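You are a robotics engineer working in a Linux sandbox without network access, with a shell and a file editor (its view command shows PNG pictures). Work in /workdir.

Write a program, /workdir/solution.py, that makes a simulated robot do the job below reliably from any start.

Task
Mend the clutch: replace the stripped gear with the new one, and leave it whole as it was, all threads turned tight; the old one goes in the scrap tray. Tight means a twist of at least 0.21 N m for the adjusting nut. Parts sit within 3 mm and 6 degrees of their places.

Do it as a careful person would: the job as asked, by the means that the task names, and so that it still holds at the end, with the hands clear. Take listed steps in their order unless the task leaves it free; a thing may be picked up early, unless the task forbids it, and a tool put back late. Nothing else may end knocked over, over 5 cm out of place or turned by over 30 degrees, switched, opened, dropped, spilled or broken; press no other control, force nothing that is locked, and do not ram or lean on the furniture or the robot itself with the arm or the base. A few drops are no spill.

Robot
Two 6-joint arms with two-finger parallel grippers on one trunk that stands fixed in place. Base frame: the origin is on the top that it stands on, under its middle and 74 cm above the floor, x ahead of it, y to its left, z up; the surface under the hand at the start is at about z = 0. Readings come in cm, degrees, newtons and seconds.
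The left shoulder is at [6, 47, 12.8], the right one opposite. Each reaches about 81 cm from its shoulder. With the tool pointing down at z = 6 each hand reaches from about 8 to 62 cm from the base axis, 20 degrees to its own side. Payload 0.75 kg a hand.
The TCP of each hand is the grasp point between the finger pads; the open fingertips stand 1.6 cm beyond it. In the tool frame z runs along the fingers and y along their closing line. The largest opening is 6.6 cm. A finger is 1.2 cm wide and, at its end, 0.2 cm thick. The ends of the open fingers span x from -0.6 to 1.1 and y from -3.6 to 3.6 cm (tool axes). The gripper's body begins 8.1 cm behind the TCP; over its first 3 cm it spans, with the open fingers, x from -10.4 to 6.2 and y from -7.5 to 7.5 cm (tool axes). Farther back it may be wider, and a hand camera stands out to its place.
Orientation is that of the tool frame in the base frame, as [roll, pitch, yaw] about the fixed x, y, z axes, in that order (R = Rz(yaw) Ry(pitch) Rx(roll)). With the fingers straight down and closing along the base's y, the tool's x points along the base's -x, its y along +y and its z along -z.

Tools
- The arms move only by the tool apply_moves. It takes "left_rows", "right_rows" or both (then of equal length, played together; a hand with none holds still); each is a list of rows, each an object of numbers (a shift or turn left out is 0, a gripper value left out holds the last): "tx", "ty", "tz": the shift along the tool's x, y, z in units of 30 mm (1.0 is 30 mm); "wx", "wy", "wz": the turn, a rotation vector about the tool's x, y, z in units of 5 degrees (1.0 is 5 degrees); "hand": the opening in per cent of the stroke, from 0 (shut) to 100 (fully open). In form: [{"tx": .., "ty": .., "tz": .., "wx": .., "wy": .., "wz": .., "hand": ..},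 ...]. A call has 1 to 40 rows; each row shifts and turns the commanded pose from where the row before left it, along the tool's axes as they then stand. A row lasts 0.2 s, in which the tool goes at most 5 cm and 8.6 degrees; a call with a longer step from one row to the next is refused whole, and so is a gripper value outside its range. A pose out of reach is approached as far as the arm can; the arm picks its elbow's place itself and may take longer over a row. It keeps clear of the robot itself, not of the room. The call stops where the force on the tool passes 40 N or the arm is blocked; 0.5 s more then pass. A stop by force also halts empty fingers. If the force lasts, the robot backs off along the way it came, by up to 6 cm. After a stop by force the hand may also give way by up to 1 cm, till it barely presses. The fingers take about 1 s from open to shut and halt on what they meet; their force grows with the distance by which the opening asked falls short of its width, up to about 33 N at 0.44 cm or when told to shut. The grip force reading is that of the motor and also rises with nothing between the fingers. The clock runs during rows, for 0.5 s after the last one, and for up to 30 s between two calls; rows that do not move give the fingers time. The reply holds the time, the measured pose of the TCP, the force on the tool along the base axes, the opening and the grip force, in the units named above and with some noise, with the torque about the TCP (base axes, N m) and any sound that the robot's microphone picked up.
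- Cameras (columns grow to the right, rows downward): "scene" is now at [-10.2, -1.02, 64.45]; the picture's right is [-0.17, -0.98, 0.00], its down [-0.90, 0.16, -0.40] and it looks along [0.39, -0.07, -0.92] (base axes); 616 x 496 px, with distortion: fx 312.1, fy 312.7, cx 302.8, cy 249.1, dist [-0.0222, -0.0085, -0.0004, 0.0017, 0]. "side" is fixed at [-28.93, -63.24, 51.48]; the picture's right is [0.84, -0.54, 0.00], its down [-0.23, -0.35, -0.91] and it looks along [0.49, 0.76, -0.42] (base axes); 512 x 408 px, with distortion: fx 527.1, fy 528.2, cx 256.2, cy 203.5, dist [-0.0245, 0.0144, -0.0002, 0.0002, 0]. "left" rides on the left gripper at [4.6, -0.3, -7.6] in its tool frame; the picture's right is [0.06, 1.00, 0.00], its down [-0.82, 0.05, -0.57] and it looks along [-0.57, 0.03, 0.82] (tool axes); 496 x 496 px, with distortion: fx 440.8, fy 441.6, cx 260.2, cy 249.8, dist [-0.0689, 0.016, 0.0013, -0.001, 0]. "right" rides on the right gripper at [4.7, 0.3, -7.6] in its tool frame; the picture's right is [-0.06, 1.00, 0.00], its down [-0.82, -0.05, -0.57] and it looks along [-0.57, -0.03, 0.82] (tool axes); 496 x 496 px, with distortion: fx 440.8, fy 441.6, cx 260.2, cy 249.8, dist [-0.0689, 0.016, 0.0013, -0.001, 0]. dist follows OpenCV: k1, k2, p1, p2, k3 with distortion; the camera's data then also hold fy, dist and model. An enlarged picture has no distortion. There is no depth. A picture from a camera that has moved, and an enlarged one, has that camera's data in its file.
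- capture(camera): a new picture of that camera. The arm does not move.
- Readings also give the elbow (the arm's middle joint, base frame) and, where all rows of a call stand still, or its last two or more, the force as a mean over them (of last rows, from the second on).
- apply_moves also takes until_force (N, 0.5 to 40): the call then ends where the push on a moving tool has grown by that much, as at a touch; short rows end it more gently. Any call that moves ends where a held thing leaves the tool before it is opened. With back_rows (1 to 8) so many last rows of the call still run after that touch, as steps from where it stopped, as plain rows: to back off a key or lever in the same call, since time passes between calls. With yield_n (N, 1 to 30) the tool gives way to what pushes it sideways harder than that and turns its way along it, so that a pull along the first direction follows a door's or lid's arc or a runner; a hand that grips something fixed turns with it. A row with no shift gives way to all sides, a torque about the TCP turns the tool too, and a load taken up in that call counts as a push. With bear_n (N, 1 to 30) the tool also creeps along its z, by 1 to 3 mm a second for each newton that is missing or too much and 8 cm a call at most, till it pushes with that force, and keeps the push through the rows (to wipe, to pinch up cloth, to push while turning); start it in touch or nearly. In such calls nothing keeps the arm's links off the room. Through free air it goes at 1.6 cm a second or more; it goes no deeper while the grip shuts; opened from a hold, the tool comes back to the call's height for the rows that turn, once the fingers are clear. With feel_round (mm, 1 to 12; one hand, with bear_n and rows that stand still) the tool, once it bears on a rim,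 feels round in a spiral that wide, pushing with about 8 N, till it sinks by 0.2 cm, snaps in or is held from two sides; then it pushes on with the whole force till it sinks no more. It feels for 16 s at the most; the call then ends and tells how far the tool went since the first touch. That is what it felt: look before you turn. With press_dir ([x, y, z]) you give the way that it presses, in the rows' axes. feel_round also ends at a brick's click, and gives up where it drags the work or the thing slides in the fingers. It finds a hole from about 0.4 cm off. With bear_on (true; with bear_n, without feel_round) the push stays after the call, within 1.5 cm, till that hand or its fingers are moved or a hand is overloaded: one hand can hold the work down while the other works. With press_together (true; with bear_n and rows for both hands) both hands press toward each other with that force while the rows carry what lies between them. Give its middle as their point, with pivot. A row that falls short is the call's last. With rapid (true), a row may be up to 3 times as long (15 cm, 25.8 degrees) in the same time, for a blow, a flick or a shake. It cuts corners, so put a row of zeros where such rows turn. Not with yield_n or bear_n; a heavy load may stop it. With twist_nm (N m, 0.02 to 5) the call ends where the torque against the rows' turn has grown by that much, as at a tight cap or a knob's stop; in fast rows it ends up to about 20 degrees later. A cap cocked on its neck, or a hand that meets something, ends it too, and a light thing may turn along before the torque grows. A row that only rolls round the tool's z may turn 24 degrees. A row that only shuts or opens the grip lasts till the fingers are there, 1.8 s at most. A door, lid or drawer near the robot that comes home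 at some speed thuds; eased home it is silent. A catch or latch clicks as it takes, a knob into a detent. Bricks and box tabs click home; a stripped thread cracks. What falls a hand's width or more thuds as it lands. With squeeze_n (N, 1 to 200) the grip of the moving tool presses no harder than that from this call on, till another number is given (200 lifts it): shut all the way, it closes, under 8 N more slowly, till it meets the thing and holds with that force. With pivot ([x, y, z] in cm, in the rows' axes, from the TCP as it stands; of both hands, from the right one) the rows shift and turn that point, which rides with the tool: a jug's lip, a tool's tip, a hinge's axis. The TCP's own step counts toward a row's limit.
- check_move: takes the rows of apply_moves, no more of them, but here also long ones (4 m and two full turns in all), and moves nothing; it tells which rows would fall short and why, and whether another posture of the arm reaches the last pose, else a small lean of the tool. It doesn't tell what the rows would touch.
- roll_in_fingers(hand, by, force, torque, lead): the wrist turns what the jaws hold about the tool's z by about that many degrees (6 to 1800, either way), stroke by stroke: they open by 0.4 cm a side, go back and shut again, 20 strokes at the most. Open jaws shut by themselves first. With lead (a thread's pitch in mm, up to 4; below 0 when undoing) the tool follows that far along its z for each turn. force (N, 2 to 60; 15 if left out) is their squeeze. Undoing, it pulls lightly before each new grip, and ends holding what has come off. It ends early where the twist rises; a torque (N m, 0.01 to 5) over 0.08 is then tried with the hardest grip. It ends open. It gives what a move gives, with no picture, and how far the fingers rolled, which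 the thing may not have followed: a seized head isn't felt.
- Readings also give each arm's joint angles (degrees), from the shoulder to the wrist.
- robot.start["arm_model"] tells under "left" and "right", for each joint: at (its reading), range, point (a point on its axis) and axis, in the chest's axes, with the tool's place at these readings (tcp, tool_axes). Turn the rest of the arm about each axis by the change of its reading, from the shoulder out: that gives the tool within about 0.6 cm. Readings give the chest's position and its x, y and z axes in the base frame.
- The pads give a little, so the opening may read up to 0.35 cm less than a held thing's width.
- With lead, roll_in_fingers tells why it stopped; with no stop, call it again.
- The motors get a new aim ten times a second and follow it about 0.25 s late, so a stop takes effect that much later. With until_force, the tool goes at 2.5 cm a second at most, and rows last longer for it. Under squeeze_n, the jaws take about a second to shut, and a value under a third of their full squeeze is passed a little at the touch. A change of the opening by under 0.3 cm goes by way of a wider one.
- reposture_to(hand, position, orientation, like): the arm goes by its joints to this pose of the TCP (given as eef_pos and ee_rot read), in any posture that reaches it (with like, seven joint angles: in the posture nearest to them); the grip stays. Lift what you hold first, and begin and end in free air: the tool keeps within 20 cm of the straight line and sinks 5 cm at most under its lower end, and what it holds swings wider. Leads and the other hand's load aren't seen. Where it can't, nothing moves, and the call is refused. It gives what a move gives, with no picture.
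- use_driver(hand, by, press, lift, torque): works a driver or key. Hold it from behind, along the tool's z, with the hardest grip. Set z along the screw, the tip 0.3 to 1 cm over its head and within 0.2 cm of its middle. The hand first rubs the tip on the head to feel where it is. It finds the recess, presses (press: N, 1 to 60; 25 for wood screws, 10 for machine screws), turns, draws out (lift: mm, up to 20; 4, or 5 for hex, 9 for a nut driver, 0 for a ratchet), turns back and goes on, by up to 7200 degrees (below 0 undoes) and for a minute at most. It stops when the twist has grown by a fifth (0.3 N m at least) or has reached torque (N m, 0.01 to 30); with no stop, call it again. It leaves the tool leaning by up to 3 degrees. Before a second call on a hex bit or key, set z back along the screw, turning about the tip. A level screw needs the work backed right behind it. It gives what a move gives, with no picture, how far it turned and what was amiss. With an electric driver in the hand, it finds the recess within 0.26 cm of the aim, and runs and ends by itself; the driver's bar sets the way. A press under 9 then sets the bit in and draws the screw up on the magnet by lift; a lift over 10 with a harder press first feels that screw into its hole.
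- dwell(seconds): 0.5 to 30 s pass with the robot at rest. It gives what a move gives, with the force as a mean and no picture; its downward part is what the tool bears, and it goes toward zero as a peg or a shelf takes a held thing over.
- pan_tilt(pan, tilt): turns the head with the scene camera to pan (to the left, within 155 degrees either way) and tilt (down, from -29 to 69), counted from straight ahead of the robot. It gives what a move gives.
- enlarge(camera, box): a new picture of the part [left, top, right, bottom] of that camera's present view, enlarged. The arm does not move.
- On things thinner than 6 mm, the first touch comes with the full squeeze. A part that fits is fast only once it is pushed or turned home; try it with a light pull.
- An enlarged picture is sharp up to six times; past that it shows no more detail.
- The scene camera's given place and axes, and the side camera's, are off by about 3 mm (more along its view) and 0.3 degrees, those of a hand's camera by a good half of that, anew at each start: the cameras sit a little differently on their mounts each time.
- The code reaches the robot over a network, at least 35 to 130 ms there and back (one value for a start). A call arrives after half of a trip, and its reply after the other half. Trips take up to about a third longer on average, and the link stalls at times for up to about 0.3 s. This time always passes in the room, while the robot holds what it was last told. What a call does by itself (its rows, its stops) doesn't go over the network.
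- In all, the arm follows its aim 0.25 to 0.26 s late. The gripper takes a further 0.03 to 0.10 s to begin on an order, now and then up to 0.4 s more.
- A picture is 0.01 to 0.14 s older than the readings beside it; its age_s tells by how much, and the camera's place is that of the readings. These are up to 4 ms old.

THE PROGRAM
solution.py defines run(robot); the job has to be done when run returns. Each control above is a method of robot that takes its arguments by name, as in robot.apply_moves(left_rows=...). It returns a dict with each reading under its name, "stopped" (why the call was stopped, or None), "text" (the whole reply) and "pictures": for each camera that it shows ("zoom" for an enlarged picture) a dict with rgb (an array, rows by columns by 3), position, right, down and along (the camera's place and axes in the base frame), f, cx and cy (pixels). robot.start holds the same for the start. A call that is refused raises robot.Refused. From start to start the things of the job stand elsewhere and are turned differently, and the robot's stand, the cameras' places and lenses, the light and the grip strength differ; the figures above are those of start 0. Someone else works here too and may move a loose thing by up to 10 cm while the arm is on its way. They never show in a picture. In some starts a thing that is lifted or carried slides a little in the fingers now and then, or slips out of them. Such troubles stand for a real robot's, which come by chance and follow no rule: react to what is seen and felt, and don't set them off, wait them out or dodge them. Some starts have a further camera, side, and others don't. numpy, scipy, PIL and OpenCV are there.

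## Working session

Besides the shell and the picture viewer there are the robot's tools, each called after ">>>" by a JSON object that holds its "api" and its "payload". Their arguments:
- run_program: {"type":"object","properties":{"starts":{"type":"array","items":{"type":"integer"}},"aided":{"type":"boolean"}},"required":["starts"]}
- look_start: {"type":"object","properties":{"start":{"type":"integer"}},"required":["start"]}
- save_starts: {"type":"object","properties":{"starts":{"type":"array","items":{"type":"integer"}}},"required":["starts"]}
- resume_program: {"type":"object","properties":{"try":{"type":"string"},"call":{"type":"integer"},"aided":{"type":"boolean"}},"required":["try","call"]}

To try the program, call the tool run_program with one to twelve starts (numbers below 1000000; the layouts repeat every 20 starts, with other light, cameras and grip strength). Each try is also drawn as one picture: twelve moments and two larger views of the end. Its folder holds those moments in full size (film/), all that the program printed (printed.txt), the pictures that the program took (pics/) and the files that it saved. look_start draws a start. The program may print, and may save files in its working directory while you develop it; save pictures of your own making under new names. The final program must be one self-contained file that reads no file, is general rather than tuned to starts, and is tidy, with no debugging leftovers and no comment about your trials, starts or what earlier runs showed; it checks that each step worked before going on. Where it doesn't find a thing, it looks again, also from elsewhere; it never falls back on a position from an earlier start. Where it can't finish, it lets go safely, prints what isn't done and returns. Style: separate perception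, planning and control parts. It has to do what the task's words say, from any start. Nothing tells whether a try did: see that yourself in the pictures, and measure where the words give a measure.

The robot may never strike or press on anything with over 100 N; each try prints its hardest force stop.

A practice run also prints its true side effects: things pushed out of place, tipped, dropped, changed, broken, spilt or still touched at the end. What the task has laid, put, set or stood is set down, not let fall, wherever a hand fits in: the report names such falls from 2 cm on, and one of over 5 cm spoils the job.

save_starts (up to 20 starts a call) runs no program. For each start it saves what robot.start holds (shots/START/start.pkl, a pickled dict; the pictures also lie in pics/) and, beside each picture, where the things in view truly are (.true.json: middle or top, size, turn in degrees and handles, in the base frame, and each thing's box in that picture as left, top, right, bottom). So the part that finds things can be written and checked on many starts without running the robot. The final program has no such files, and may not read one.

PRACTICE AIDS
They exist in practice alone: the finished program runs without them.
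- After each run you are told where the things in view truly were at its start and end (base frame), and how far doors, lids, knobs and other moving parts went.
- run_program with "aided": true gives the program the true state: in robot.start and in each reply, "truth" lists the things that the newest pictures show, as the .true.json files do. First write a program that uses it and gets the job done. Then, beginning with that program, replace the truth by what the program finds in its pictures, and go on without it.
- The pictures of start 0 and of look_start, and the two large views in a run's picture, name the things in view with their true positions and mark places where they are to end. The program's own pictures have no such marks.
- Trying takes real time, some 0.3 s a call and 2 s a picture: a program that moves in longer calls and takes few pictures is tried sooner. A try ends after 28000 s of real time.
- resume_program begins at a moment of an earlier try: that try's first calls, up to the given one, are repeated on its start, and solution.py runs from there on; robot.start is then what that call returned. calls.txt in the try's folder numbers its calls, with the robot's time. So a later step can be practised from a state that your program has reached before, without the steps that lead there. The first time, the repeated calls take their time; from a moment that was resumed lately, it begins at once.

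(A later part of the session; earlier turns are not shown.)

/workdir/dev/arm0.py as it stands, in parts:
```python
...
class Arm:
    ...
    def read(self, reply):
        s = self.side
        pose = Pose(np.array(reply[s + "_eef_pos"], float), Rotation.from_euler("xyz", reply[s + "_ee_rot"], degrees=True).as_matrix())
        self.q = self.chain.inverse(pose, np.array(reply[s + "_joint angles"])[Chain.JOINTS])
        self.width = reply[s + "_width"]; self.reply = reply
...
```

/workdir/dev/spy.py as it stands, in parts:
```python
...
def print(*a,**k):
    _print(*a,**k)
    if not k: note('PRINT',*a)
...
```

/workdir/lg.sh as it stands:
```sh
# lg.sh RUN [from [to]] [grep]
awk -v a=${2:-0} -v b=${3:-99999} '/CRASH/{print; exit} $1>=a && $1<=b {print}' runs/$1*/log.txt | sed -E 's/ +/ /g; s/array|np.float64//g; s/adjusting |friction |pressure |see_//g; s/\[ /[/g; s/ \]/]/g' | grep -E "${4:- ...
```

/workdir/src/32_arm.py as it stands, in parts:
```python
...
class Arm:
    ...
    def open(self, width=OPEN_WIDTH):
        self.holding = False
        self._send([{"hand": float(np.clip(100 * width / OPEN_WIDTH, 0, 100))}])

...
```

```bash
cd /workdir && cat src/36_job.py dev/spy.py
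```

```text
# =============================================================================
# The job
# =============================================================================

PITCH = 0.125
THREAD_START = 11.85
STROKE = 180
STROKE_YAWS = (-110, 70)
TIGHT = 0.30
PECKS = [(0, 0), (0, 0), (0.15, 0), (-0.15, 0), (0, 0.15), (0, -0.15), (0.15, 0.15), (-0.15, -0.15),
         (0.15, -0.15), (-0.15, 0.15), (0.3, 0), (-0.3, 0)]


class Job:
    def __init__(self, robot):
        self.robot = robot
        self.left, self.right = Arm(robot, "left"), Arm(robot, "right")
        self.arm = None
        self.site = None
        self.held = None

    # ---- looking ----------------------------------------------------------------

    def rest(self, arm):
        arm.travel(Pose(np.array([34.0, 44.0 if arm is self.left else -44.0, 24.0]), pointing_down(0)))

    def use(self, arm):
        """Clear the way for this arm, or with None for the scene camera."""
        if self.arm not in (None, arm):
            self.rest(self.arm)
        self.arm = arm

    def scene(self):
        return View(self.robot.capture(camera="scene")["pictures"]["scene"])

    def find(self, slab):
        """Look for a large thing with the scene camera, turning the head if need be."""
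        for pan in (None, 25, -25, 0):
            if pan is not None:
                self.robot.pan_tilt(pan=pan, tilt=62)
            pose = find_slab(self.scene(), slab)
            if pose:
                return pose
        raise Trouble(f"the {slab.name} is not to be seen")

    def survey(self):
        for arm in (self.left, self.right):
            self.rest(arm)
        stand, tray = self.find(STAND), self.find(TRAY)
        view = self.scene()
        self.site = Site(stand, tray, find_slab(view, BOARD), find_slab(view, LEAFLET))
        for arm in (self.right, self.left):
            self.use(arm)
            self.calibrate()

    def look_at_stand(self, yaw=0, height=18.0, back=4.0):
        R = pointing_down(yaw)
        self.arm.travel(Pose(self.site.stand.p + UP * height + R[:, 0] * back, R))
        return self.arm.look()

    def calibrate(self):
        """Learn where the hand truly is, from the stand's screws and the nut's bore."""
        arm, stand, good = self.arm, self.site.stand, 0
        inward = -1 if arm is self.left else 1
        for yaw, height, back in ((0, 20, 6), (80, 18, 9), (0, 17, 4), (20, 21, 7), (-20, 19, 5), (45, 19, 7)):
            view = self.look_at_stand(yaw * inward, height, back)
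            offset = None if good else see_mount_offset(view, arm.cal.given_mount, arm.width)
            if offset is not None:
                arm.cal.set_mount_offset(offset)
                arm.place_view(view)
            marks = see_nut_bore(view, stand, 30 if good else 130)
            if marks:
                marks += see_screws(view, stand, marks[0][1] - view.project(marks[0][0]), 10 if good else 50)
            good += len(marks) >= 4 and arm.cal.update(view, marks)
            if good == 3:
                return
        if not good:
            raise Trouble(f"the {arm.side} hand's camera does not make out the stand")

    def check_stand(self):
        """Measure anew where the stand is, as it is not fixed; gives the picture."""
        for attempt in range(2):
            for yaw, height, back in ((0, 16.5, 2.5), (-20, 16, 1), (20, 16, 1), (0, 20, 6)):
                view = self.look_at_stand(yaw, height, back)
                stand = see_stand(view, self.site.stand)
                if stand:
                    self.site.stand = stand
                    return view
            self.rest(self.arm)
            self.site.stand = self.find(STAND)
        raise Trouble("the hand camera does not make out the stand")

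    def on_shaft(self, part):
        """The part's pose if it is the uppermost on the shaft, else None."""
        view, site = self.check_stand(), self.site
        seat = site.seat(part)
        likeliest = spot_part(view, part, seat + np.outer(np.arange(0, SHAFT_TOP + 0.1 - seat[2], 0.1), UP))
        if likeliest.pose and likeliest.pose.p[2] > seat[2] + 0.35:
            seat[2] = likeliest.pose.p[2]
        pose = see_part(view, part, upright(seat))
        return pose if pose and length((pose.p - seat)[:2]) < 0.4 else None

    def sightings(self, part):
        """Places where the part may be, from more and more pictures."""
        site = self.site
        last = site.loose[part].p if part in site.loose else site.stand.p + [3, 10, 0]
        if part in site.loose:
            yield last
        self.use(None)
        whole, fits = self.scene(), []
        for middle in level_grid([22, 0, 0], (12, 25), 24).reshape(-1, 3):
            corners = whole.project(level_grid(middle, (16, 16), 32).reshape(-1, 3))
            box = np.clip([corners.min(0), corners.max(0)], 0, whole.size - 1).astype(int)
            if np.ptp(box, axis=0).min() > 30:
                view = View(self.robot.enlarge(camera="scene", box=box.ravel().tolist())["pictures"]["zoom"])
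                fits.append(spot_part(view, part, site.places_near(middle, 14)))
        yield from (fit.pose.p for fit in sorted(fits, key=lambda fit: -fit.score)[:3] if fit.score > 0.7)
        yield from site.on_ground(site.stand.apply([[7, 0, 0], [0, 8, 0], [-7, 0, 0], [5, -8, 0]]))
        yield from site.on_ground(last + 9 * circle(6))

    def locate(self, part):
        """Bring a hand over the part and see just how it lies."""
        site = self.site
        arms = (self.right, self.left) if part is OLD_GEAR else (self.left, self.right)
        if part in site.stack or part in site.loose and length((site.loose[part].p - site.stand.p)[:2]) < 2:
            self.use(arms[0])
            pose = self.on_shaft(part)
            if pose:
                return pose
        for place in self.sightings(part):
            plans = ((arm, plan_grasp(arm, site, part, upright(place + UP * 4))) for arm in arms)
            arm, tool = next((plan for plan in plans if plan[1]), (None, None))
            if tool:
                self.use(arm)
                arm.travel(tool.shifted(tool.R[:, 0] * 1.0))
                view = arm.look()
                pose = see_part(view, part, spot_part(view, part, site.places_near(place, 8)).pose)
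                if pose:
                    site.loose[part] = pose
                    return pose
        raise Trouble(f"the {part.name} is not to be found")

    def see_held(self, part):
        """Measure how the part sits in the fingers; gives the picture."""
        view = self.arm.look()
        pose = see_part(view, part, self.arm.pose @ self.held)
        if pose:
            self.held = self.arm.pose.inverse() @ pose
        return view

    # ---- taking and putting -------------------------------------------------------

    def take(self, part):
        pose = self.locate(part)
        arm, site = self.arm, self.site
        grasp = plan_grasp(arm, site, part, pose)
        if grasp is None:
            raise Trouble(f"the hand cannot get at the {part.name}")
        arm.travel(grasp.backed(part.height - part.grip_z + 0.7))
        closer = see_part(arm.look(), part, pose)
        if closer is None or length(closer.p - pose.p) > 1.0:
            raise Setback("it is no longer where it was")
        grasp = Pose(closer.p, swing(pose.axis, closer.axis)) @ grasp.shifted(-pose.p)
        arm.open(opening_for(part))
        arm.settle(grasp.backed(part.height - part.grip_z + 0.4), 0.12, 0.4)
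        arm.glide(grasp, step=0.5, free=False)
        if (grasp.inverse() @ arm.pose).p[2] < -0.6:
            raise Setback("the fingers met something on the way down")
        arm.settle(grasp, 0.12, 0.07, free=False, tries=4)
        self.held = arm.pose.inverse() @ closer
        self.held.p[1] = 0
        arm.shut(part.grip_width)
        if part in site.stack:
            site.stack.remove(part)
        site.loose.pop(part, None)
        if length((closer.p - site.stand.p)[:2]) < 0.5:
            self.slide(SHAFT_TOP + 0.6)
        else:
            arm.glide(arm.pose.shifted(UP * 1.5), step=0.5, free=False)

    def foot(self):
        return (self.arm.pose @ self.held).p

    def slide(self, z):
        """Move the held part along the shaft, in short legs that follow where it leads."""
        legs = int(abs(z - self.foot()[2]) / 2.2) + 1
        start = self.arm.pose
        for rise in np.linspace(0, z - self.foot()[2], legs + 1)[1:]:
            self.arm.glide(start.shifted(UP * rise), step=0.4, free=False)
            if abs(self.arm.pose.p[2] - start.p[2] - rise) > 0.7:
                return False
        return True

    def let_go(self, part):
        self.arm.open(opening_for(part))
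        self.arm.glide(self.arm.pose.backed(2.5), step=0.8, free=False)
        self.arm.open()

    def set_down(self, part, place):
        arm = self.arm
        self.see_held(part)
        tool = plan_release(arm, self.site, part, self.held, place)
        arm.travel(tool.shifted(UP * 1.5))
        self.see_held(part)
        arm.glide(tool_for(tool.R, self.held, place - UP * 0.15), step=0.35, free=False)
        self.site.loose[part] = upright(np.r_[self.foot()[:2], place[2]])
        self.let_go(part)

    def park(self, part):
        self.set_down(part, self.site.free_spot(part))

    def scrap(self, part):
        self.site.tray = self.find(TRAY)
        self.set_down(part, self.site.tray.p + UP * TRAY_FLOOR)
        if not self.site.in_tray(self.locate(part)):
            raise Setback("it does not lie in the tray")

    def mount(self, part):
        """Thread the held part onto the shaft and lower it to its seat."""
        arm, site = self.arm, self.site
        self.check_stand()
        self.see_held(part)
        tip = site.stand.p + UP * SHAFT_TOP
        tool = plan_release(arm, site, part, self.held, site.seat(part))
        arm.travel(tool_for(tool.R, self.held, tip + UP * 1.2))
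        for x, y in PECKS:
            self.see_held(part)
            start = tool_for(tool.R, self.held, tip + [x, y, 0.35])
            arm.settle(start, 0.04, 0.15, point=self.held.p)
            arm.nudge(UP * (SHAFT_TOP - 0.7 - self.foot()[2]), self.held.p, free=False)
            if self.foot()[2] < SHAFT_TOP - 0.22:
                break
            arm.nudge(UP * 0.6, self.held.p, free=False)
        else:
            self.park(part)
            raise Setback("it does not go onto the shaft")
        if part is not NUT:
            self.slide(site.seat(part)[2] - 0.15)
        site.stack.append(part)
        self.let_go(part)
        pose = self.on_shaft(part)
        if pose is None or pose.p[2] > (THREAD_START if part is NUT else site.seat(part)[2]) + 0.3:
            raise Setback("it does not sit in its place")

    def move(self, part, put):
        """Take the part from wherever it is and put it, beginning again after a setback."""
        for _ in range(8):
            try:
                self.take(part)
                return put(part)
            except Setback as setback:
                print(f"{part.name}: {setback}; trying again")
                if self.arm.holding:
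                    self.site.loose[part] = upright(self.site.on_ground(self.foot()))
                self.let_go(part)
        raise Trouble(f"the {part.name} could not be moved")

    # ---- the nut --------------------------------------------------------------------

    def grip_nut(self, z, yaw):
        """Close on the nut, expected at height z, with the wrist's axis on its own; gives its height."""
        arm, site = self.arm, self.site
        arm.open(opening_for(NUT))
        arm.roll(arm.roll_sense * (arm.posture(Pose(arm.pose.p, pointing_down(yaw)))[5] - arm.q[5]))
        nut = see_part(arm.look(), NUT, upright(site.stand.p + UP * z))
        if nut is None:
            raise Setback("it is not on the shaft")
        site.stand = site.stand.shifted((nut.p - site.stand.p) * [1, 1, 0])
        grip = Pose(nut.p + UP * (NUT.grip_z + TIP_Z), pointing_down(yaw))
        arm.settle(grip, 0.05, 0.12, point=UP * TIP_Z)
        arm.shut(NUT.grip_width)
        return nut.p[2]

    def reach_nut(self, z):
        self.use(self.left)
        self.check_stand()
        self.arm.travel(Pose(self.site.stand.p + UP * (z + NUT.grip_z + TIP_Z), pointing_down(0)))

    def unscrew(self):
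        z = self.site.seat(NUT)[2]
        self.reach_nut(z)
        for _ in range(18):
            z = self.grip_nut(z, STROKE_YAWS[0]) + PITCH * STROKE / 360
            self.arm.roll(-STROKE, rate=15)
            if z > THREAD_START + 0.1:
                break
        self.let_go(NUT)

    def tighten(self):
        z = THREAD_START
        self.reach_nut(z)
        arm, seat = self.arm, self.site.seat(NUT)[2]
        for stroke in range(24):
            z = max(self.grip_nut(z, STROKE_YAWS[1]) - PITCH * STROKE / 360, seat)
            arm.nudge(-UP * 0.15, free=False)
            stopped = arm.roll(STROKE, rate=10, twist_nm=0.12)
            if stopped:
                for _ in range(15):
                    arm.roll(4)
                    if abs(arm.torque[2]) > TIGHT + 0.05:
                        break
                break
        self.let_go(NUT)

    def mend(self):
        self.survey()
        self.locate(NEW_GEAR)
        self.unscrew()
        for part in (NUT, SPRING, PLATE, DISC):
            self.move(part, self.park)
        self.move(OLD_GEAR, self.scrap)
        for part in (NEW_GEAR, DISC, PLATE, SPRING, NUT):
            self.move(part, self.mount)
        self.tighten()
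        self.on_shaft(NUT)
        self.use(None)


def run(robot):
    Job(robot).mend()

import pickle, time, traceback
np.set_printoptions(precision=2,suppress=True,linewidth=220)
def note(*a):
    with open('log.txt','a') as f: print('%4d %5.0f'%(SP.n,SP.clock),*a,file=f)
class Spy:
    def __init__(s,robot): s.r=robot; s.start=robot.start; s.Refused=robot.Refused; s.n=0; s.clock=0; s.truth={}; s.pics=[]; s.fresh=set()
    def __getattr__(s,name):
        def f(**k):
            r=getattr(s.r,name)(**k); s.n+=1
            if r.get('pictures'): s.fresh={t['name'] for t in r.get('truth',[])}
            for t in r.get('truth',[]):
                if 'centre' in t: s.truth[t['name']]=t
            if 'clock' in r:
                s.clock=r['clock']
                extra=[l for l in r['text'].split('\n') if not l.startswith(('left_','right_','chest','head','clock','left joints','right joints'))]
                if extra or r['stopped']: note('   #',name,r['stopped'],[e for e in extra if str(r['stopped']) not in e])
            return r
        return f
    def tr(s,n):
        t=[v for k,v in s.truth.items() if n in k and k in s.fresh]; return t[0] if t else None
def keep(view,**k):
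    if not hasattr(view,'png'): view.png=cv2.imencode('.png',view.rgb.astype(np.uint8))[1]
    SP.pics.append(dict(n=SP.n,png=view.png,p=view.pose.p,R=view.pose.R,focal=view.focal,middle=view.middle,dist=view.dist,**k))
def wrapf(name,after):
    f=globals()[name]
    def g(*a,**k):
        r=f(*a,**k); after(r,*a,**k); return r
    globals()[name]=g
def a_part(r,view,part,guess,*a,**k):
    t=SP.tr(part.name); who=traceback.extract_stack()[-3].name
    keep(view,kind='part',part=part.name,guess=tuple(guess),truth=t,who=who,got=r and tuple(r))
    note('  see',who,part.name,None if r is None else '%s lean %s moved %s'%(r.p,np.degrees(r.axis[:2]),r.p-guess.p),t and ('ERR %s tilt %s'%(r.apply([0,0,part.height/2])-t['centre'],t['tilt']) if r else 'TRUE %s tilt %s'%(t['centre'],t['tilt'])))
def a_spot(r,view,part,places,*a,**k):
    t=SP.tr(part.name); keep(view,kind='spot',part=part.name,truth=t,lo=places.min(0),hi=places.max(0))
    if len(places)>200: note('  spot',part.name,'%.2f'%r.score,r.pose and r.pose.p,t and t['centre'])
def a_stand(r,view,stand):
    t=SP.tr('stand'); keep(view,kind='stand',q=view.q,guess=tuple(stand),truth=t,got=r and tuple(r))
    if r is None or length(r.p-stand.p)>.05: note('  stand',r and (r.p,round(turn_of(r.R)[2],1)),t and (t['centre'],t['yaw'],t['tilt']))
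wrapf('see_part',a_part); wrapf('spot_part',a_spot); wrapf('see_stand',a_stand)
def wrapm(cls,name,after=None,before=None):
    f=getattr(cls,name)
    def g(s,*a,**k):
        if before: before(s,*a,**k)
        r=f(s,*a,**k)
        if after: after(s,r,*a,**k)
        return r
    setattr(cls,name,g)
def st(a,tag,*more):
    p=a.pose; note('   ',tag,p.p,'lean',np.degrees(p.axis[:2]),'q6 %.0f'%a.q[5],'F',a.force,'Tz',a.torque[2],'w',a.width,*more)
for n in ('take','park','scrap','mount','unscrew','tighten','locate'):
    wrapm(Job,n,before=lambda s,*a,n=n,**k:note(n.upper(),a[0].name if a and hasattr(a[0],'name') else ''))
wrapm(Arm,'shut',lambda s,r,w:st(s,'shut',s.squeeze))
wrapm(Arm,'roll',lambda s,r,by,**k:st(s,'roll %d'%by))
wrapm(Arm,'glide',lambda s,r,*g,**k:st(s,'touch','miss',s.pose.p-g[-1].p) if s.holding and not k.get('free',True) or np.abs(s.force).max()>14 else None)
def a_cal(s,r,v,m):
    note('cal',len(m),r,s.x[:12]); SP.pics.append(dict(kind='cal',q=v.q,marks=m,id=id(s),x=s.x.copy(),focal=v.focal,middle=v.middle,dist=v.dist))
wrapm(Calibration,'update',a_cal)
wrapm(Arm,'nudge',lambda s,r,d,*a,**k:st(s,'nudge',d) if not k.get('free',True) else None)
def b_settle(s,*a,**k): s.n0=SP.n
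wrapm(Arm,'settle',lambda s,r,g,ac,al,point=TIP,**k:note('    settle',r,SP.n-s.n0,s.pose.apply(point)-g.apply(point)) if not r or SP.n-s.n0>4 else None,b_settle)
def b_follow(s,path,band,free): s.rec=dict(kind='move',side=s.side,n=SP.n,q0=s.q.copy(),path=np.array(path),band=band.copy(),free=free,who=traceback.extract_stack()[-3].name)
wrapm(Arm,'_follow',lambda s,r,*a:SP.pics.append(dict(s.rec,q1=s.q.copy(),F=s.force)),b_follow)
def anchor(s):
    if s.arm is s.right and 'gearbox stand' in SP.truth:
        t=SP.truth['gearbox stand']; s.site.stand=upright(np.array(t['centre'])*[1,1,0],t['yaw']+90)
wrapm(Job,'calibrate',before=anchor)
_print=print
def print(*a,**k):
    _print(*a,**k)
    if not k: note('PRINT',*a)
_run=run
def run(robot):
    global SP
    SP=Spy(robot)
    try: (main if 'main' in globals() else _run)(SP)
    except Exception: note('CRASH',traceback.format_exc()); raise
    finally: pickle.dump(SP.pics,open('pics.pkl','wb')); note('END')
```

```bash
cd /workdir && ls runs | tail -15 && ls runs/015_start3 && sh lg.sh 015_start3 0 999 "stand|PRINT|#|^ ?[0-9]+ [0-9]+ [A-Z]"
```

```text
010_start4
011_start4
012_start4
013_start4
014_start4
015_start0
015_start1
015_start10
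015_start2
015_start3
015_start5
015_start6
015_start7
015_start8
015_start9
calls.txt
film
film.png
log.txt
pics
pics.pkl
printed.txt
solution.py
 18 58 LOCATE new gear
 28 76 UNSCREW 
 168 307 TAKE nut
 168 307 LOCATE nut
 170 311 stand (([14.52, -2.99, 0.]), (0.2)) ([14.5, -3.0, 6.1], -90.0, 0)
 177 323 PARK nut
 184 337 TAKE spring
 184 337 LOCATE spring
 196 362 PARK spring
 203 377 TAKE plate
 203 377 LOCATE plate
 214 400 PARK plate
 221 416 TAKE disc
 221 416 LOCATE disc
 232 439 PARK disc
 239 455 TAKE stripped gear
 239 455 LOCATE stripped gear
 256 495 SCRAP stripped gear
 264 511 LOCATE stripped gear
 266 513 TAKE new gear
 266 513 LOCATE new gear
 276 539 MOUNT new gear
 297 579 TAKE disc
 297 579 LOCATE disc
 312 607 MOUNT disc
 314 614 stand None ([14.5, -3.0, 6.1], -90.0, 0)
 316 617 stand (([14.57, -3.05, 0.]), (0.1)) ([14.5, -3.0, 6.1], -90.0, 0)
 336 649 stand (([14.54, -3. , 0.]), (0.2)) ([14.5, -3.0, 6.1], -90.0, 0)
 336 649 TAKE plate
 336 649 LOCATE plate
 345 667 MOUNT plate
 359 695 TAKE spring
 359 695 LOCATE spring
 370 716 MOUNT spring
 384 742 TAKE nut
 384 742 LOCATE nut
 393 760 MOUNT nut
 410 790 TIGHTEN 
 545 1019 # apply_moves stopped in row 5 (left hand): the torque grew by the amount asked; the commanded pose is now the measured one []
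 555 1032 stand None ([13.2, -1.2, 6.1], -101.0, 0)
 557 1034 stand None ([13.2, -1.2, 6.1], -101.0, 0)
 559 1037 stand None ([13.2, -1.2, 6.1], -101.0, 0)
 561 1041 stand None ([13.2, -1.2, 6.1], -101.0, 0)
 565 1057 stand (([13.29, -1.18, 0.]), (-11.2)) ([13.2, -1.2, 6.1], -101.0, 0)
 566 1066 END
```

```bash
cd /workdir && sh lg.sh 015_start3 520 999; echo; sh lg.sh 015_start10 0 999 "stand|PRINT|#|TIGH"; sh lg.sh 015_start10 0 999 | tail -25
```

```text
 521 978 roll -178 [13.63 -1.46 13.05] lean [0.04 0.43] q6 151 F [0. 0. -1.4] Tz -0.01 w 4.12
 522 978 see grip_nut nut [13.35 -1.3 11.23] lean [-0.01 -0.01] moved [-0.17 0.27 0.] ERR [-0.05 0.2 0.03] tilt 0
 526 984 shut [13.5 -1.27 13.31] lean [-0.12 0.64] q6 152 F [0.5 -0.8 -0.2] Tz 0.01 w 2.64 32.9
 527 985 nudge [13.5 -1.27 13.31] lean [-0.11 0.64] q6 153 F [0.6 -3.1 2.3] Tz -0.06 w 2.64 [-0. -0. -0.15]
 528 991 roll 180 [13.22 -1.4 13.26] lean [-0.29 0.3] q6 -27 F [-2.1 1.3 -2.7] Tz 0.03 w 2.64
 530 995 roll -178 [13.54 -1.22 13.28] lean [-0.23 0.86] q6 150 F [-1.2 0.1 -1.5] Tz -0.01 w 4.12
 531 995 see grip_nut nut [13.22 -1.13 11.17] lean [-0.02 -0.01] moved [-0.13 0.17 0.] ERR [-0.08 0.17 -0.03] tilt 0
 533 998 shut [13.34 -1.17 13.14] lean [-0.75 1.08] q6 151 F [0.1 -3.3 0.3] Tz -0.03 w 2.64 32.3
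 534 999 nudge [13.35 -1.17 13.14] lean [-0.75 1.08] q6 151 F [-0.8 -2.6 1.2] Tz -0.07 w 2.64 [-0. -0. -0.15]
 535 1004 roll 180 [13.22 -1.3 13.12] lean [-0.62 0.72] q6 -28 F [0.4 -5.1 2.2] Tz 0.05 w 2.64
 537 1007 roll -179 [13.35 -1.17 13.16] lean [-0.67 1.15] q6 150 F [-0.1 1.5 -0.5] Tz 0.01 w 4.12
 538 1007 see grip_nut nut [13.15 -1.07 11.11] lean [0.01 -0.02] moved [-0.07 0.05 -0.] ERR [-0.05 0.13 0.01] tilt 0
 543 1015 shut [13.25 -1.1 13.14] lean [0.29 -0.26] q6 152 F [0.1 -1. 0.1] Tz 0.04 w 2.64 32.9
 544 1016 nudge [13.25 -1.1 13.13] lean [0.46 -0.2] q6 153 F [0.6 -0.8 0.1] Tz -0.08 w 2.64 [-0. -0. -0.15]
 545 1019 # apply_moves stopped in row 5 (left hand): the torque grew by the amount asked; the commanded pose is now the measured one []
 545 1019 roll 180 [13.3 -1.13 13.13] lean [0.47 -0.33] q6 115 F [0.5 -4.7 4.7] Tz -0.18 w 2.62
 546 1020 roll 4 [13.3 -1.13 13.12] lean [0.44 -0.3] q6 114 F [0.1 -2.2 2.2] Tz 0.2 w 2.62
 547 1020 roll 4 [13.3 -1.13 13.12] lean [0.45 -0.42] q6 110 F [0.6 -4.5 5.5] Tz 0.2 w 2.62
 548 1021 roll 4 [13.31 -1.14 13.14] lean [0.49 -0.43] q6 106 F [-0.9 -1.4 0.6] Tz 0.3 w 2.62
 549 1022 roll 4 [13.3 -1.15 13.14] lean [0.45 -0.39] q6 102 F [-0.6 1.6 -0.2] Tz 0.33 w 2.62
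 550 1023 roll 4 [13.31 -1.16 13.14] lean [0.48 -0.45] q6 98 F [-0.8 0.6 0.7] Tz 0.38 w 2.64
 555 1032 stand None ([13.2, -1.2, 6.1], -101.0, 0)
 557 1034 stand None ([13.2, -1.2, 6.1], -101.0, 0)
 559 1037 stand None ([13.2, -1.2, 6.1], -101.0, 0)
 561 1041 stand None ([13.2, -1.2, 6.1], -101.0, 0)
 565 1057 stand (([13.29, -1.18, 0.]), (-11.2)) ([13.2, -1.2, 6.1], -101.0, 0)
 565 1057 see on_shaft nut [13.31 -1.15 11.1] lean [0.01 -0.01] moved [0.03 0.03 -0.] ERR [0.11 0.05 -0.] tilt 0
 566 1066 END

 166 308 stand (([14.51, -3.01, 0.]), (0.1)) ([14.5, -3.0, 6.1], -90.0, 0)
 271 540 stand None ([14.5, -3.0, 6.1], -90.0, 0)
 273 542 stand (([14.51, -3.08, 0.]), (0.1)) ([14.5, -3.0, 6.1], -90.0, 0)
 293 576 stand (([14.5 , -3.02, 0.]), (0.1)) ([14.5, -3.0, 6.1], -90.0, 0)
 315 618 stand None ([14.5, -3.0, 6.1], -90.0, 0)
 317 620 stand (([14.48, -3.12, 0.]), (0.1)) ([14.5, -3.0, 6.1], -90.0, 0)
 369 700 stand (([14.52, -3.02, 0.]), (0.1)) ([14.5, -3.0, 6.1], -90.0, 0)
 441 841 TIGHTEN 
 593 1097 # apply_moves stopped in row 4 (left hand): the torque grew by the amount asked; the commanded pose is now the measured one []
 603 1109 stand (([13.82, -1.26, 0.]), (-6.8)) ([13.8, -1.3, 6.1], -97.0, 0)
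 561 1043 see grip_nut nut [13.81 -1.58 11.2] lean [-0.01 -0.] moved [-0.18 0.19 -0.] ERR [0.01 0.22 -0.] tilt 0
 568 1053 settle True 7 [0.03 -0.02 0.03]
 569 1054 shut [13.82 -1.59 13.2] lean [-0.39 0.06] q6 151 F [-0.3 -0.3 0.4] Tz 0.0 w 2.64 32.8
 570 1056 nudge [13.82 -1.59 13.19] lean [-0.48 0.08] q6 152 F [-1.1 1. -0.2] Tz -0.05 w 2.64 [-0. -0. -0.15]
 571 1062 roll 180 [13.99 -1.74 13.16] lean [-0.33 -0.2] q6 -28 F [1.7 -3.5 -0.3] Tz 0.03 w 2.64
 573 1065 roll -177 [13.97 -1.68 13.1] lean [-0.28 0.07] q6 149 F [0.5 -2. 0.7] Tz 0.01 w 4.12
 574 1065 see grip_nut nut [14.08 -1.37 11.13] lean [0.01 0.] moved [0.27 0.21 -0.] ERR [-0.02 0.23 -0.07] tilt 0
 579 1073 shut [14.11 -1.32 13.05] lean [-0.61 0.69] q6 151 F [-0.7 5.4 -0.5] Tz -0.03 w 2.64 33.0
 580 1074 nudge [14.11 -1.33 13.05] lean [-0.57 0.78] q6 151 F [1. -3.8 3.] Tz -0.04 w 2.64 [-0. -0. -0.15]
 581 1079 roll 180 [13.69 -1.5 13.] lean [-1.06 0.5] q6 -28 F [-4.3 -1.2 -0.5] Tz 0.06 w 2.64
 583 1083 roll -178 [14.19 -1.38 12.97] lean [-0.64 0.76] q6 149 F [-0.6 0.3 -0.6] Tz -0.01 w 4.12
 584 1083 see grip_nut nut [13.78 -1.11 11.1] lean [0.01 -0.] moved [-0.31 0.26 -0.] ERR [-0.02 0.19 -0.] tilt 0
 590 1092 settle True 6 [-0.01 -0.02 0.07]
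 591 1093 shut [13.78 -1.13 13.14] lean [0.45 -0.15] q6 151 F [-0.5 1.7 0.5] Tz 0.08 w 2.64 32.9
 592 1095 nudge [13.78 -1.13 13.14] lean [0.46 -0.15] q6 151 F [0.1 -4.4 2.2] Tz -0.07 w 2.64 [-0. -0. -0.15]
 593 1097 # apply_moves stopped in row 4 (left hand): the torque grew by the amount asked; the commanded pose is now the measured one []
 593 1097 roll 180 [13.86 -1.15 13.13] lean [0.41 -0.3] q6 120 F [1.2 -4.9 6.4] Tz -0.16 w 2.64
 594 1098 roll 4 [13.87 -1.16 13.13] lean [0.38 -0.32] q6 118 F [0. -5.5 2.2] Tz 0.13 w 2.64
 595 1098 roll 4 [13.87 -1.16 13.13] lean [0.34 -0.38] q6 114 F [1.2 -4.7 1.6] Tz 0.22 w 2.64
 596 1099 roll 4 [13.88 -1.17 13.13] lean [0.38 -0.41] q6 110 F [-0.6 -3. -0.5] Tz 0.28 w 2.64
 597 1100 roll 4 [13.89 -1.18 13.13] lean [0.3 -0.48] q6 106 F [-0.3 -3.1 1.8] Tz 0.32 w 2.64
 598 1101 roll 4 [13.89 -1.19 13.13] lean [0.29 -0.43] q6 102 F [-1.2 4.3 0.5] Tz 0.39 w 2.64
 603 1109 stand (([13.82, -1.26, 0.]), (-6.8)) ([13.8, -1.3, 6.1], -97.0, 0)
 603 1109 see on_shaft nut [13.85 -1.27 11.1] lean [-0. 0.] moved [0.03 -0. -0.] ERR [0.05 0.03 -0.] tilt 0
 604 1117 END
```

```bash
cd /workdir && for s in 0 1 2 5 6 7 9; do echo "== $s"; sh lg.sh 015_start$s/ 0 999 "stand |PRINT|#|TIGH"; grep -E "roll 4" runs/015_start$s/log.txt | sed -E 's/.*q6 (-?[0-9]+).*Tz (\S+).*/\1:\2/' | tr '\n' ' '; echo; done
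```

```text
== 0
85:0.2 81:0.28 77:0.32 74:0.35 70:0.31 65:0.24 61:0.13 57:0.25 54:0.34 50:0.39 
== 1
118:0.19 114:0.23 110:0.32 106:0.38 
== 2
106:0.26 102:0.31 98:0.34 95:0.42 
== 5
108:0.23 104:0.22 100:0.31 96:0.32 92:0.4 
== 6
108:0.25 104:0.28 101:0.33 97:0.4 
== 7
117:0.25 114:0.25 110:0.32 106:0.35 102:0.42 
== 9
120:0.22 116:0.25 112:0.3 108:0.34 105:0.37 awk: fatal: cannot open file `runs/015_start0/*/log.txt' for reading: No such file or directory
awk: fatal: cannot open file `runs/015_start1/*/log.txt' for reading: No such file or directory
awk: fatal: cannot open file `runs/015_start2/*/log.txt' for reading: No such file or directory
awk: fatal: cannot open file `runs/015_start5/*/log.txt' for reading: No such file or directory
awk: fatal: cannot open file `runs/015_start6/*/log.txt' for reading: No such file or directory
awk: fatal: cannot open file `runs/015_start7/*/log.txt' for reading: No such file or directory
awk: fatal: cannot open file `runs/015_start9/*/log.txt' for reading: No such file or directory
```

```bash
cd /workdir && sed -i 's#runs/\$1\*/log.txt#runs/$1/log.txt#' lg.sh && sh lg.sh 015_start3 28 90 "roll|shut|grip_nut" | cut -c1-140; sh lg.sh 015_start3 410 520 "roll|shut|grip_nut" | cut -c1-140
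```

```text
 33 91 roll 109 [14.37 -2.97 13.08] lean [0.45 0.07] q6 -29 F [-0.2 -0.2 0.1] Tz -0.02 w 4.1
 34 91 see grip_nut nut [14.42 -3.13 11.1] lean [-0.02 0.02] moved [-0.09 -0.14 0.] ERR [-0.08 -0.13 0.] tilt 0
 36 94 shut [14.38 -3.12 13.07] lean [0.93 -0.34] q6 -29 F [1.1 -4.2 0.4] Tz 0.05 w 2.64 33.0
 37 97 roll -180 [14.52 -2.85 13.14] lean [1.15 0.52] q6 151 F [1. 1.3 5.1] Tz -0.04 w 2.62
 39 101 roll 180 [14.29 -3.05 13.22] lean [1.04 -0.07] q6 -29 F [-0.7 6.9 -2.6] Tz 0.01 w 4.12
 40 101 see grip_nut nut [14.41 -3.12 11.16] lean [0.01 0.01] moved [-0.01 0.01 0.] ERR [-0.09 -0.12 0.06] tilt 0
 49 114 shut [14.34 -3.28 13.] lean [1.87 0.35] q6 -29 F [1.6 -3.5 0.8] Tz 0.01 w 2.64 33.3
 50 117 roll -180 [14.57 -2.76 13.04] lean [1.73 1.68] q6 150 F [1.9 3.7 3.6] Tz -0.03 w 2.62
 52 121 roll 180 [14.16 -3.16 13.1] lean [1.65 0.57] q6 -28 F [0.3 -1.9 0.1] Tz -0.02 w 4.12
 53 121 see grip_nut nut [14.41 -3.14 11.23] lean [0.01 0.] moved [-0. -0.02 0.] ERR [-0.09 -0.14 0.03] tilt 0
 62 135 shut [14.4 -3.18 13.26] lean [0.88 0.1] q6 -29 F [0.6 -4.8 1.2] Tz 0.0 w 2.62 33.1
 63 138 roll -180 [14.55 -2.82 13.31] lean [1. 1.] q6 150 F [-0.4 8.3 -0.3] Tz -0.02 w 2.62
 65 141 roll 180 [14.29 -3.1 13.3] lean [0.96 0.2] q6 -28 F [0. 1.3 -1.1] Tz 0.01 w 4.12
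 66 141 see grip_nut nut [14.41 -3.16 11.29] lean [0. 0.01] moved [0. -0.01 0.] ERR [-0.09 -0.16 -0.01] tilt 0
 70 148 shut [14.38 -3.17 13.26] lean [0.14 -0.36] q6 -30 F [2.1 -10.1 3.9] Tz 0.0 w 2.62 32.7
 71 151 roll -180 [14.57 -2.81 13.33] lean [0.25 0.77] q6 150 F [2.3 7.8 0.5] Tz -0.04 w 2.62
 73 154 roll 180 [14.33 -3.1 13.4] lean [0.26 -0.17] q6 -29 F [-1. 3.8 -1.1] Tz -0.03 w 4.12
 74 154 see grip_nut nut [14.43 -3.13 11.36] lean [-0.02 0.02] moved [0.02 0.03 0.] ERR [-0.07 -0.13 0.06] tilt 0
 83 168 shut [14.41 -3.14 13.45] lean [1.16 -0.01] q6 -29 F [2. -3.6 1.1] Tz -0.01 w 2.62 33.2
 84 171 roll -180 [14.55 -2.83 13.51] lean [1.07 0.65] q6 150 F [0. 4.8 2.5] Tz -0.07 w 2.62
 86 175 roll 180 [14.3 -3.24 13.65] lean [1.25 -0.36] q6 -29 F [-0.8 -5.1 1.2] Tz 0.02 w 4.12
 87 175 see grip_nut nut [14.42 -3.12 11.42] lean [-0. 0.] moved [-0.01 0.01 0.] ERR [-0.08 -0.12 0.02] tilt 0
 415 797 roll -69 [14.71 -3.08 13.83] lean [0.11 0.17] q6 150 F [0. -4.9 0.7] Tz 0.0 w 4.08
 416 797 see grip_nut nut [14.4 -2.85 11.85] lean [-0.01 -0.01] moved [-0.14 0.17 0.] ERR [-0.1 0.15 0.05] tilt 0
 419 802 shut [14.52 -2.89 13.74] lean [-0.47 0.62] q6 150 F [1.7 -5.9 1.2] Tz -0.02 w 2.6 33.2
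 421 808 roll 180 [14.41 -2.99 13.71] lean [-0.44 0.3] q6 -29 F [-2.3 3.3 -2.8] Tz 0.06 w 2.6
 423 811 roll -180 [14.54 -2.89 13.7] lean [-0.4 0.58] q6 149 F [0.1 1.4 -1.] Tz 0.0 w 4.12
 424 811 see grip_nut nut [14.35 -2.8 11.79] lean [-0.03 -0.] moved [-0.06 0.05 -0.] ERR [-0.05 0.1 -0.01] tilt 0
 429 819 shut [14.46 -2.92 13.77] lean [-0.41 0.49] q6 150 F [0.9 -5.6 2.1] Tz 0.01 w 2.6 33.0
 431 825 roll 180 [14.41 -2.97 13.72] lean [-0.36 0.49] q6 -29 F [-1.1 2.3 -0.5] Tz 0.03 w 2.6
 433 828 roll -180 [14.42 -2.95 13.75] lean [-0.33 0.45] q6 150 F [0.3 -6.3 1.5] Tz -0.01 w 4.12
 434 828 see grip_nut nut [14.32 -2.76 11.72] lean [0.02 0.] moved [-0.02 0.04 0.] ERR [-0.08 0.14 0.02] tilt 0
 443 842 shut [14.51 -2.64 13.76] lean [-0.67 -0.16] q6 150 F [-0.3 3.6 0.1] Tz -0.05 w 2.62 33.5
 445 849 roll 180 [13.9 -2.77 13.68] lean [-1.24 -0.35] q6 -29 F [-2.8 -6.7 5.3] Tz 0.04 w 2.62
 447 852 roll -179 [14.42 -2.57 13.58] lean [-0.8 0.1] q6 150 F [0. 5.6 -2.2] Tz 0.0 w 4.12
 448 852 see grip_nut nut [13.91 -2.37 11.66] lean [-0. -0.01] moved [-0.41 0.4 0.] ERR [-0.09 0.13 -0.04] tilt 0
 452 859 shut [14.03 -2.32 13.59] lean [0.4 0.2] q6 151 F [-0.1 1.5 0.6] Tz 0.0 w 2.62 33.0
 454 864 roll 180 [13.97 -2.45 13.55] lean [0.29 -0.17] q6 -28 F [-1. -0.4 0.4] Tz 0.03 w 2.62
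 456 868 roll -179 [14.1 -2.34 13.58] lean [0.41 0.15] q6 150 F [0. -7.2 3.1] Tz 0.0 w 4.12
 457 868 see grip_nut nut [13.99 -2.18 11.6] lean [0.01 -0.02] moved [0.08 0.19 0.] ERR [-0.11 0.12 0.] tilt 0
 463 877 shut [14.05 -2.26 13.53] lean [0.16 0.27] q6 150 F [2.4 -8. -0.3] Tz 0.01 w 2.62 33.0
 465 883 roll 180 [14. -2.31 13.46] lean [0.17 0.18] q6 -29 F [0.6 -8.5 4.8] Tz 0.03 w 2.6
 467 886 roll -179 [14.06 -2.21 13.48] lean [-0.01 0.43] q6 150 F [0. 0.9 -0.6] Tz 0.0 w 4.12
 468 886 see grip_nut nut [13.94 -2.12 11.54] lean [-0. -0.02] moved [-0.05 0.06 0.] ERR [-0.06 0.18 0.04] tilt 0
 472 892 shut [14.06 -2.13 13.41] lean [-0.3 0.45] q6 150 F [1.1 -1.1 0.7] Tz 0.02 w 2.62 32.9
 474 898 roll 180 [13.72 -2.13 13.39] lean [-0.63 0.6] q6 -29 F [-2. 3.1 -2.1] Tz 0.02 w 2.62
 476 901 roll -179 [14.11 -2.05 13.41] lean [-0.39 0.81] q6 150 F [0.4 -0.2 -0.2] Tz 0.02 w 4.12
 477 901 see grip_nut nut [13.65 -1.92 11.48] lean [-0.02 -0.] moved [-0.29 0.2 -0.] ERR [-0.05 0.08 -0.02] tilt 0
 480 906 shut [13.74 -1.9 13.47] lean [0.01 -0.06] q6 152 F [1.7 -6. 0.] Tz 0.01 w 2.62 33.0
 482 913 roll 180 [13.77 -1.99 13.42] lean [0.02 -0.25] q6 -27 F [0.1 -0.3 -1.1] Tz 0.02 w 2.62
 484 916 roll -178 [13.76 -1.86 13.43] lean [0.08 0.08] q6 150 F [0.4 -1.4 0.] Tz 0.0 w 4.12
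 485 916 see grip_nut nut [13.76 -1.74 11.41] lean [-0.01 -0.01] moved [0.11 0.18 -0.] ERR [-0.04 0.16 0.01] tilt 0
 494 930 shut [13.83 -1.82 13.37] lean [-0.08 0.2] q6 152 F [0.5 -1.9 0.3] Tz 0.05 w 2.62 33.3
 496 936 roll 180 [13.7 -1.88 13.34] lean [-0.19 0.04] q6 -27 F [0.2 -4. 4.3] Tz 0.02 w 2.6
 498 939 roll -177 [13.8 -1.83 13.32] lean [-0.09 0.25] q6 150 F [0.2 -4.9 1.3] Tz 0.01 w 4.12
 499 939 see grip_nut nut [13.65 -1.71 11.35] lean [0.02 -0.01] moved [-0.11 0.03 0.] ERR [-0.05 0.19 0.05] tilt 0
 504 947 shut [13.76 -1.72 13.22] lean [-0.78 0.23] q6 151 F [-0.3 0. 0.9] Tz -0.03 w 2.62 32.9
 506 953 roll 180 [13.58 -1.82 13.18] lean [-0.94 0.19] q6 -28 F [-2.6 1.3 0.5] Tz 0.06 w 2.62
 508 956 roll -179 [13.76 -1.81 13.14] lean [-0.73 0.2] q6 150 F [0.7 -4.8 1.9] Tz -0.02 w 4.12
 509 956 see grip_nut nut [13.52 -1.57 11.29] lean [-0. -0.01] moved [-0.13 0.14 0.] ERR [-0.08 0.13 -0.01] tilt 0
 517 968 shut [13.65 -1.51 13.16] lean [0.06 0.25] q6 152 F [0.6 1.9 -0.2] Tz 0.03 w 2.62 33.1
 519 974 roll 180 [13.37 -1.64 13.12] lean [0.1 0.16] q6 -26 F [-0.3 0.6 -2.1] Tz 0.04 w 2.62
```

```bash
cd /workdir && cat > dev/c1.py <<'E'
import re,sys,numpy as np
np.set_printoptions(precision=2,suppress=True,linewidth=200)
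for s in sys.argv[1:]:
    L=open(f'runs/{s}/log.txt').read().split('\n'); prev=None; out={}; ph='U'
    for l in L:
        if 'TIGHTEN' in l: ph='T'
        m=re.search(r'(shut|nudge|roll -?\d+) \[(.*?)\] lean \[(.*?)\] q6 (\S+) .* w (\S+)',l)
        if not m: continue
        p=np.r_[np.array(m[2].split(),float),np.array(m[3].split(),float)]
        if m[1].startswith('roll') and abs(int(m[1][5:]))>170: out.setdefault(ph+('g' if float(m[5])<3 else 'o'),[]).append(p-prev)
        prev=p
    print(s,prev[:2])
    for k,v in out.items(): print('  ',k,len(v),np.mean(v,0),np.std(v,0))
E
python3 dev/c1.py 015_start{0,1,2,3,5,6,7,9,10}; for s in 0 1 2 5 6 7 9; do echo "== $s"; sh lg.sh 015_start$s 0 999 "stand |PRINT|#|TIGH" | cut -c1-120; done
```

```text
015_start0 [14.49  7.07]
   Ug 14 [0.01 0.03 0.04 0.01 0.07] [0.03 0.06 0.01 0.09 0.14]
   Uo 13 [-0.01 -0.04  0.    0.04 -0.17] [0.02 0.07 0.02 0.12 0.16]
   Tg 13 [ 0.01  0.04 -0.05  0.04  0.12] [0.03 0.07 0.01 0.08 0.16]
   To 12 [-0.   -0.04  0.03 -0.04 -0.06] [0.03 0.06 0.02 0.12 0.19]
015_start1 [19.66 -3.02]
   Ug 15 [ 0.14  0.33  0.04 -0.07  0.71] [0.04 0.07 0.03 0.1  0.25]
   Uo 14 [-0.15 -0.33  0.07  0.13 -0.87] [0.06 0.05 0.09 0.09 0.16]
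   Tg 13 [-0.02 -0.03 -0.05 -0.05 -0.02] [0.04 0.06 0.02 0.1  0.17]
   To 12 [ 0.01 -0.05  0.07  0.05 -0.14] [0.04 0.09 0.08 0.08 0.21]
015_start2 [14.45  7.13]
   Ug 14 [-0.02 -0.05  0.06 -0.01 -0.07] [0.04 0.1  0.02 0.07 0.24]
   Uo 13 [ 0.02 -0.    0.02  0.1  -0.06] [0.06 0.07 0.06 0.12 0.18]
   Tg 13 [-0.03 -0.02 -0.04 -0.05 -0.05] [0.03 0.05 0.02 0.11 0.1 ]
   To 12 [0.05 0.02 0.02 0.02 0.09] [0.05 0.07 0.02 0.08 0.18]
015_start3 [13.31 -1.16]
   Ug 14 [0.16 0.35 0.05 0.01 0.84] [0.03 0.07 0.01 0.11 0.21]
   Uo 13 [-0.25 -0.33  0.06 -0.   -0.9 ] [0.05 0.06 0.06 0.1  0.15]
   Tg 13 [-0.17 -0.09 -0.04 -0.08 -0.18] [0.17 0.04 0.02 0.18 0.13]
   To 12 [ 0.18  0.11 -0.01  0.08  0.27] [0.15 0.06 0.04 0.15 0.16]
015_start5 [19.43  2.06]
   Ug 17 [-0.01 -0.02  0.05 -0.03 -0.05] [0.04 0.08 0.02 0.1  0.18]
   Uo 16 [ 0.04 -0.01  0.02  0.07 -0.12] [0.04 0.08 0.05 0.1  0.17]
   Tg 13 [ 0.01  0.05 -0.05 -0.04  0.16] [0.05 0.11 0.02 0.12 0.24]
   To 12 [ 0.01 -0.08  0.07  0.11 -0.2 ] [0.05 0.12 0.03 0.1  0.33]
015_start6 [15.04  8.02]
   Ug 15 [-0.03 -0.1   0.05 -0.04 -0.24] [0.02 0.07 0.01 0.11 0.15]
   Uo 14 [-0.13  0.04  0.   -0.17  0.11] [0.04 0.06 0.02 0.07 0.15]
   Tg 13 [-0.07 -0.14 -0.04 -0.06 -0.31] [0.11 0.04 0.03 0.13 0.11]
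   To 12 [0.04 0.12 0.02 0.   0.38] [0.11 0.04 0.02 0.17 0.11]
015_start7 [19.46  1.92]
   Ug 14 [0.06 0.15 0.05 0.   0.29] [0.03 0.09 0.02 0.09 0.18]
   Uo 13 [ 0.03 -0.16  0.02  0.18 -0.46] [0.05 0.06 0.05 0.13 0.2 ]
   Tg 13 [ 0.03  0.11 -0.04  0.07  0.26] [0.03 0.08 0.02 0.09 0.16]
   To 12 [ 0.01 -0.17  0.07 -0.03 -0.45] [0.03 0.07 0.09 0.09 0.24]
015_start9 [14.41  6.94]
   Ug 15 [ 0.06  0.18  0.03 -0.1   0.45] [0.02 0.06 0.02 0.1  0.18]
   Uo 14 [ 0.02 -0.21  0.03  0.19 -0.63] [0.04 0.05 0.02 0.08 0.13]
   Tg 13 [ 0.01  0.06 -0.05 -0.06  0.13] [0.02 0.04 0.02 0.06 0.08]
   To 12 [-0.02 -0.04  0.02  0.05 -0.07] [0.04 0.04 0.01 0.09 0.1 ]
015_start10 [13.89 -1.19]
   Ug 15 [ 0.08  0.18  0.04 -0.08  0.47] [0.04 0.09 0.02 0.11 0.23]
   Uo 14 [-0.27 -0.18  0.01 -0.14 -0.48] [0.04 0.06 0.02 0.1  0.19]
   Tg 13 [-0.15 -0.16 -0.04 -0.1  -0.31] [0.16 0.06 0.02 0.15 0.12]
   To 12 [0.22 0.09 0.03 0.17 0.21] [0.15 0.07 0.05 0.1  0.14]
== 0
 386 745 TIGHTEN 
 509 953 # apply_moves stopped in row 8 (left hand): the torque grew by the amount asked; the commanded pose is now the 
 524 968 stand (([14.57, 7. , 0.]), (-0.1)) ([14.5, 7.0, 6.1], -90.0, 0)
== 1
 183 341 stand (([19.71, -3.12, 0.]), (-1.2)) ([19.7, -3.1, 6.1], -91.0, 0)
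 429 853 TIGHTEN 
 585 1118 # apply_moves stopped in row 4 (left hand): the torque grew by the amount asked; the commanded pose is now the
 594 1129 stand (([19.69, -3.01, 0.]), (-1.4)) ([19.7, -3.0, 6.1], -91.0, 0)
== 2
 167 304 stand (([14.61, 7.08, 0.]), (1.0)) ([14.6, 7.1, 6.1], -89.0, 0)
 411 787 TIGHTEN 
 545 1011 # apply_moves stopped in row 5 (left hand): the torque grew by the amount asked; the commanded pose is now the
== 5
 183 335 stand (([19.55, 2.02, 0.]), (0.3)) ([19.5, 2.0, 6.1], -90.0, 0)
 301 585 stand None ([19.5, 2.0, 6.1], -90.0, 0)
 452 856 TIGHTEN 
 590 1093 # apply_moves stopped in row 5 (left hand): the torque grew by the amount asked; the commanded pose is now the
 600 1106 stand (([19.5 , 2.07, 0.]), (-0.1)) ([19.5, 2.1, 6.1], -90.0, 0)
== 6
 177 323 stand (([15.02, 7. , 0.]), (-0.7)) ([14.5, 7.0, 6.1], -90.0, 0)
 311 615 stand None ([14.5, 7.0, 6.1], -90.0, 0)
 338 664 stand None ([14.5, 7.0, 6.1], -90.0, 0)
 340 667 stand (([14.98, 6.95, 0.]), (-0.7)) ([14.5, 7.0, 6.1], -90.0, 0)
 359 697 stand (([15.01, 7.01, 0.]), (-0.7)) ([14.5, 7.0, 6.1], -90.0, 0)
 415 798 TIGHTEN 
 542 1018 # apply_moves stopped in row 5 (left hand): the torque grew by the amount asked; the commanded pose is now the
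 551 1028 stand (([15.03, 8.08, 0.]), (0.1)) ([14.5, 8.1, 6.1], -89.0, 0)
== 7
 152 279 stand (([19.49, 1.99, 0.]), (-0.0)) ([19.5, 2.0, 6.1], -90.0, 0)
 210 393 stand (([19.53, 2.02, 0.]), (-0.0)) ([19.5, 2.0, 6.1], -90.0, 0)
 310 598 stand (([19.47, 1.98, 0.]), (-0.1)) ([19.5, 2.0, 6.1], -90.0, 0)
 322 620 stand (([19.54, 1.97, 0.]), (-0.0)) ([19.5, 2.0, 6.1], -90.0, 0)
 378 725 stand (([19.49, 1.96, 0.]), (-0.0)) ([19.5, 2.0, 6.1], -90.0, 0)
 400 765 TIGHTEN 
 532 986 # apply_moves stopped in row 3 (left hand): the torque grew by the amount asked; the commanded pose is now the 
== 9
 155 283 stand (([14.5 , 6.99, 0.]), (1.0)) ([14.5, 7.0, 6.1], -90.0, 0)
 382 740 TIGHTEN 
 508 955 # apply_moves stopped in row 4 (left hand): the torque grew by the amount asked; the commanded pose is now the 
```

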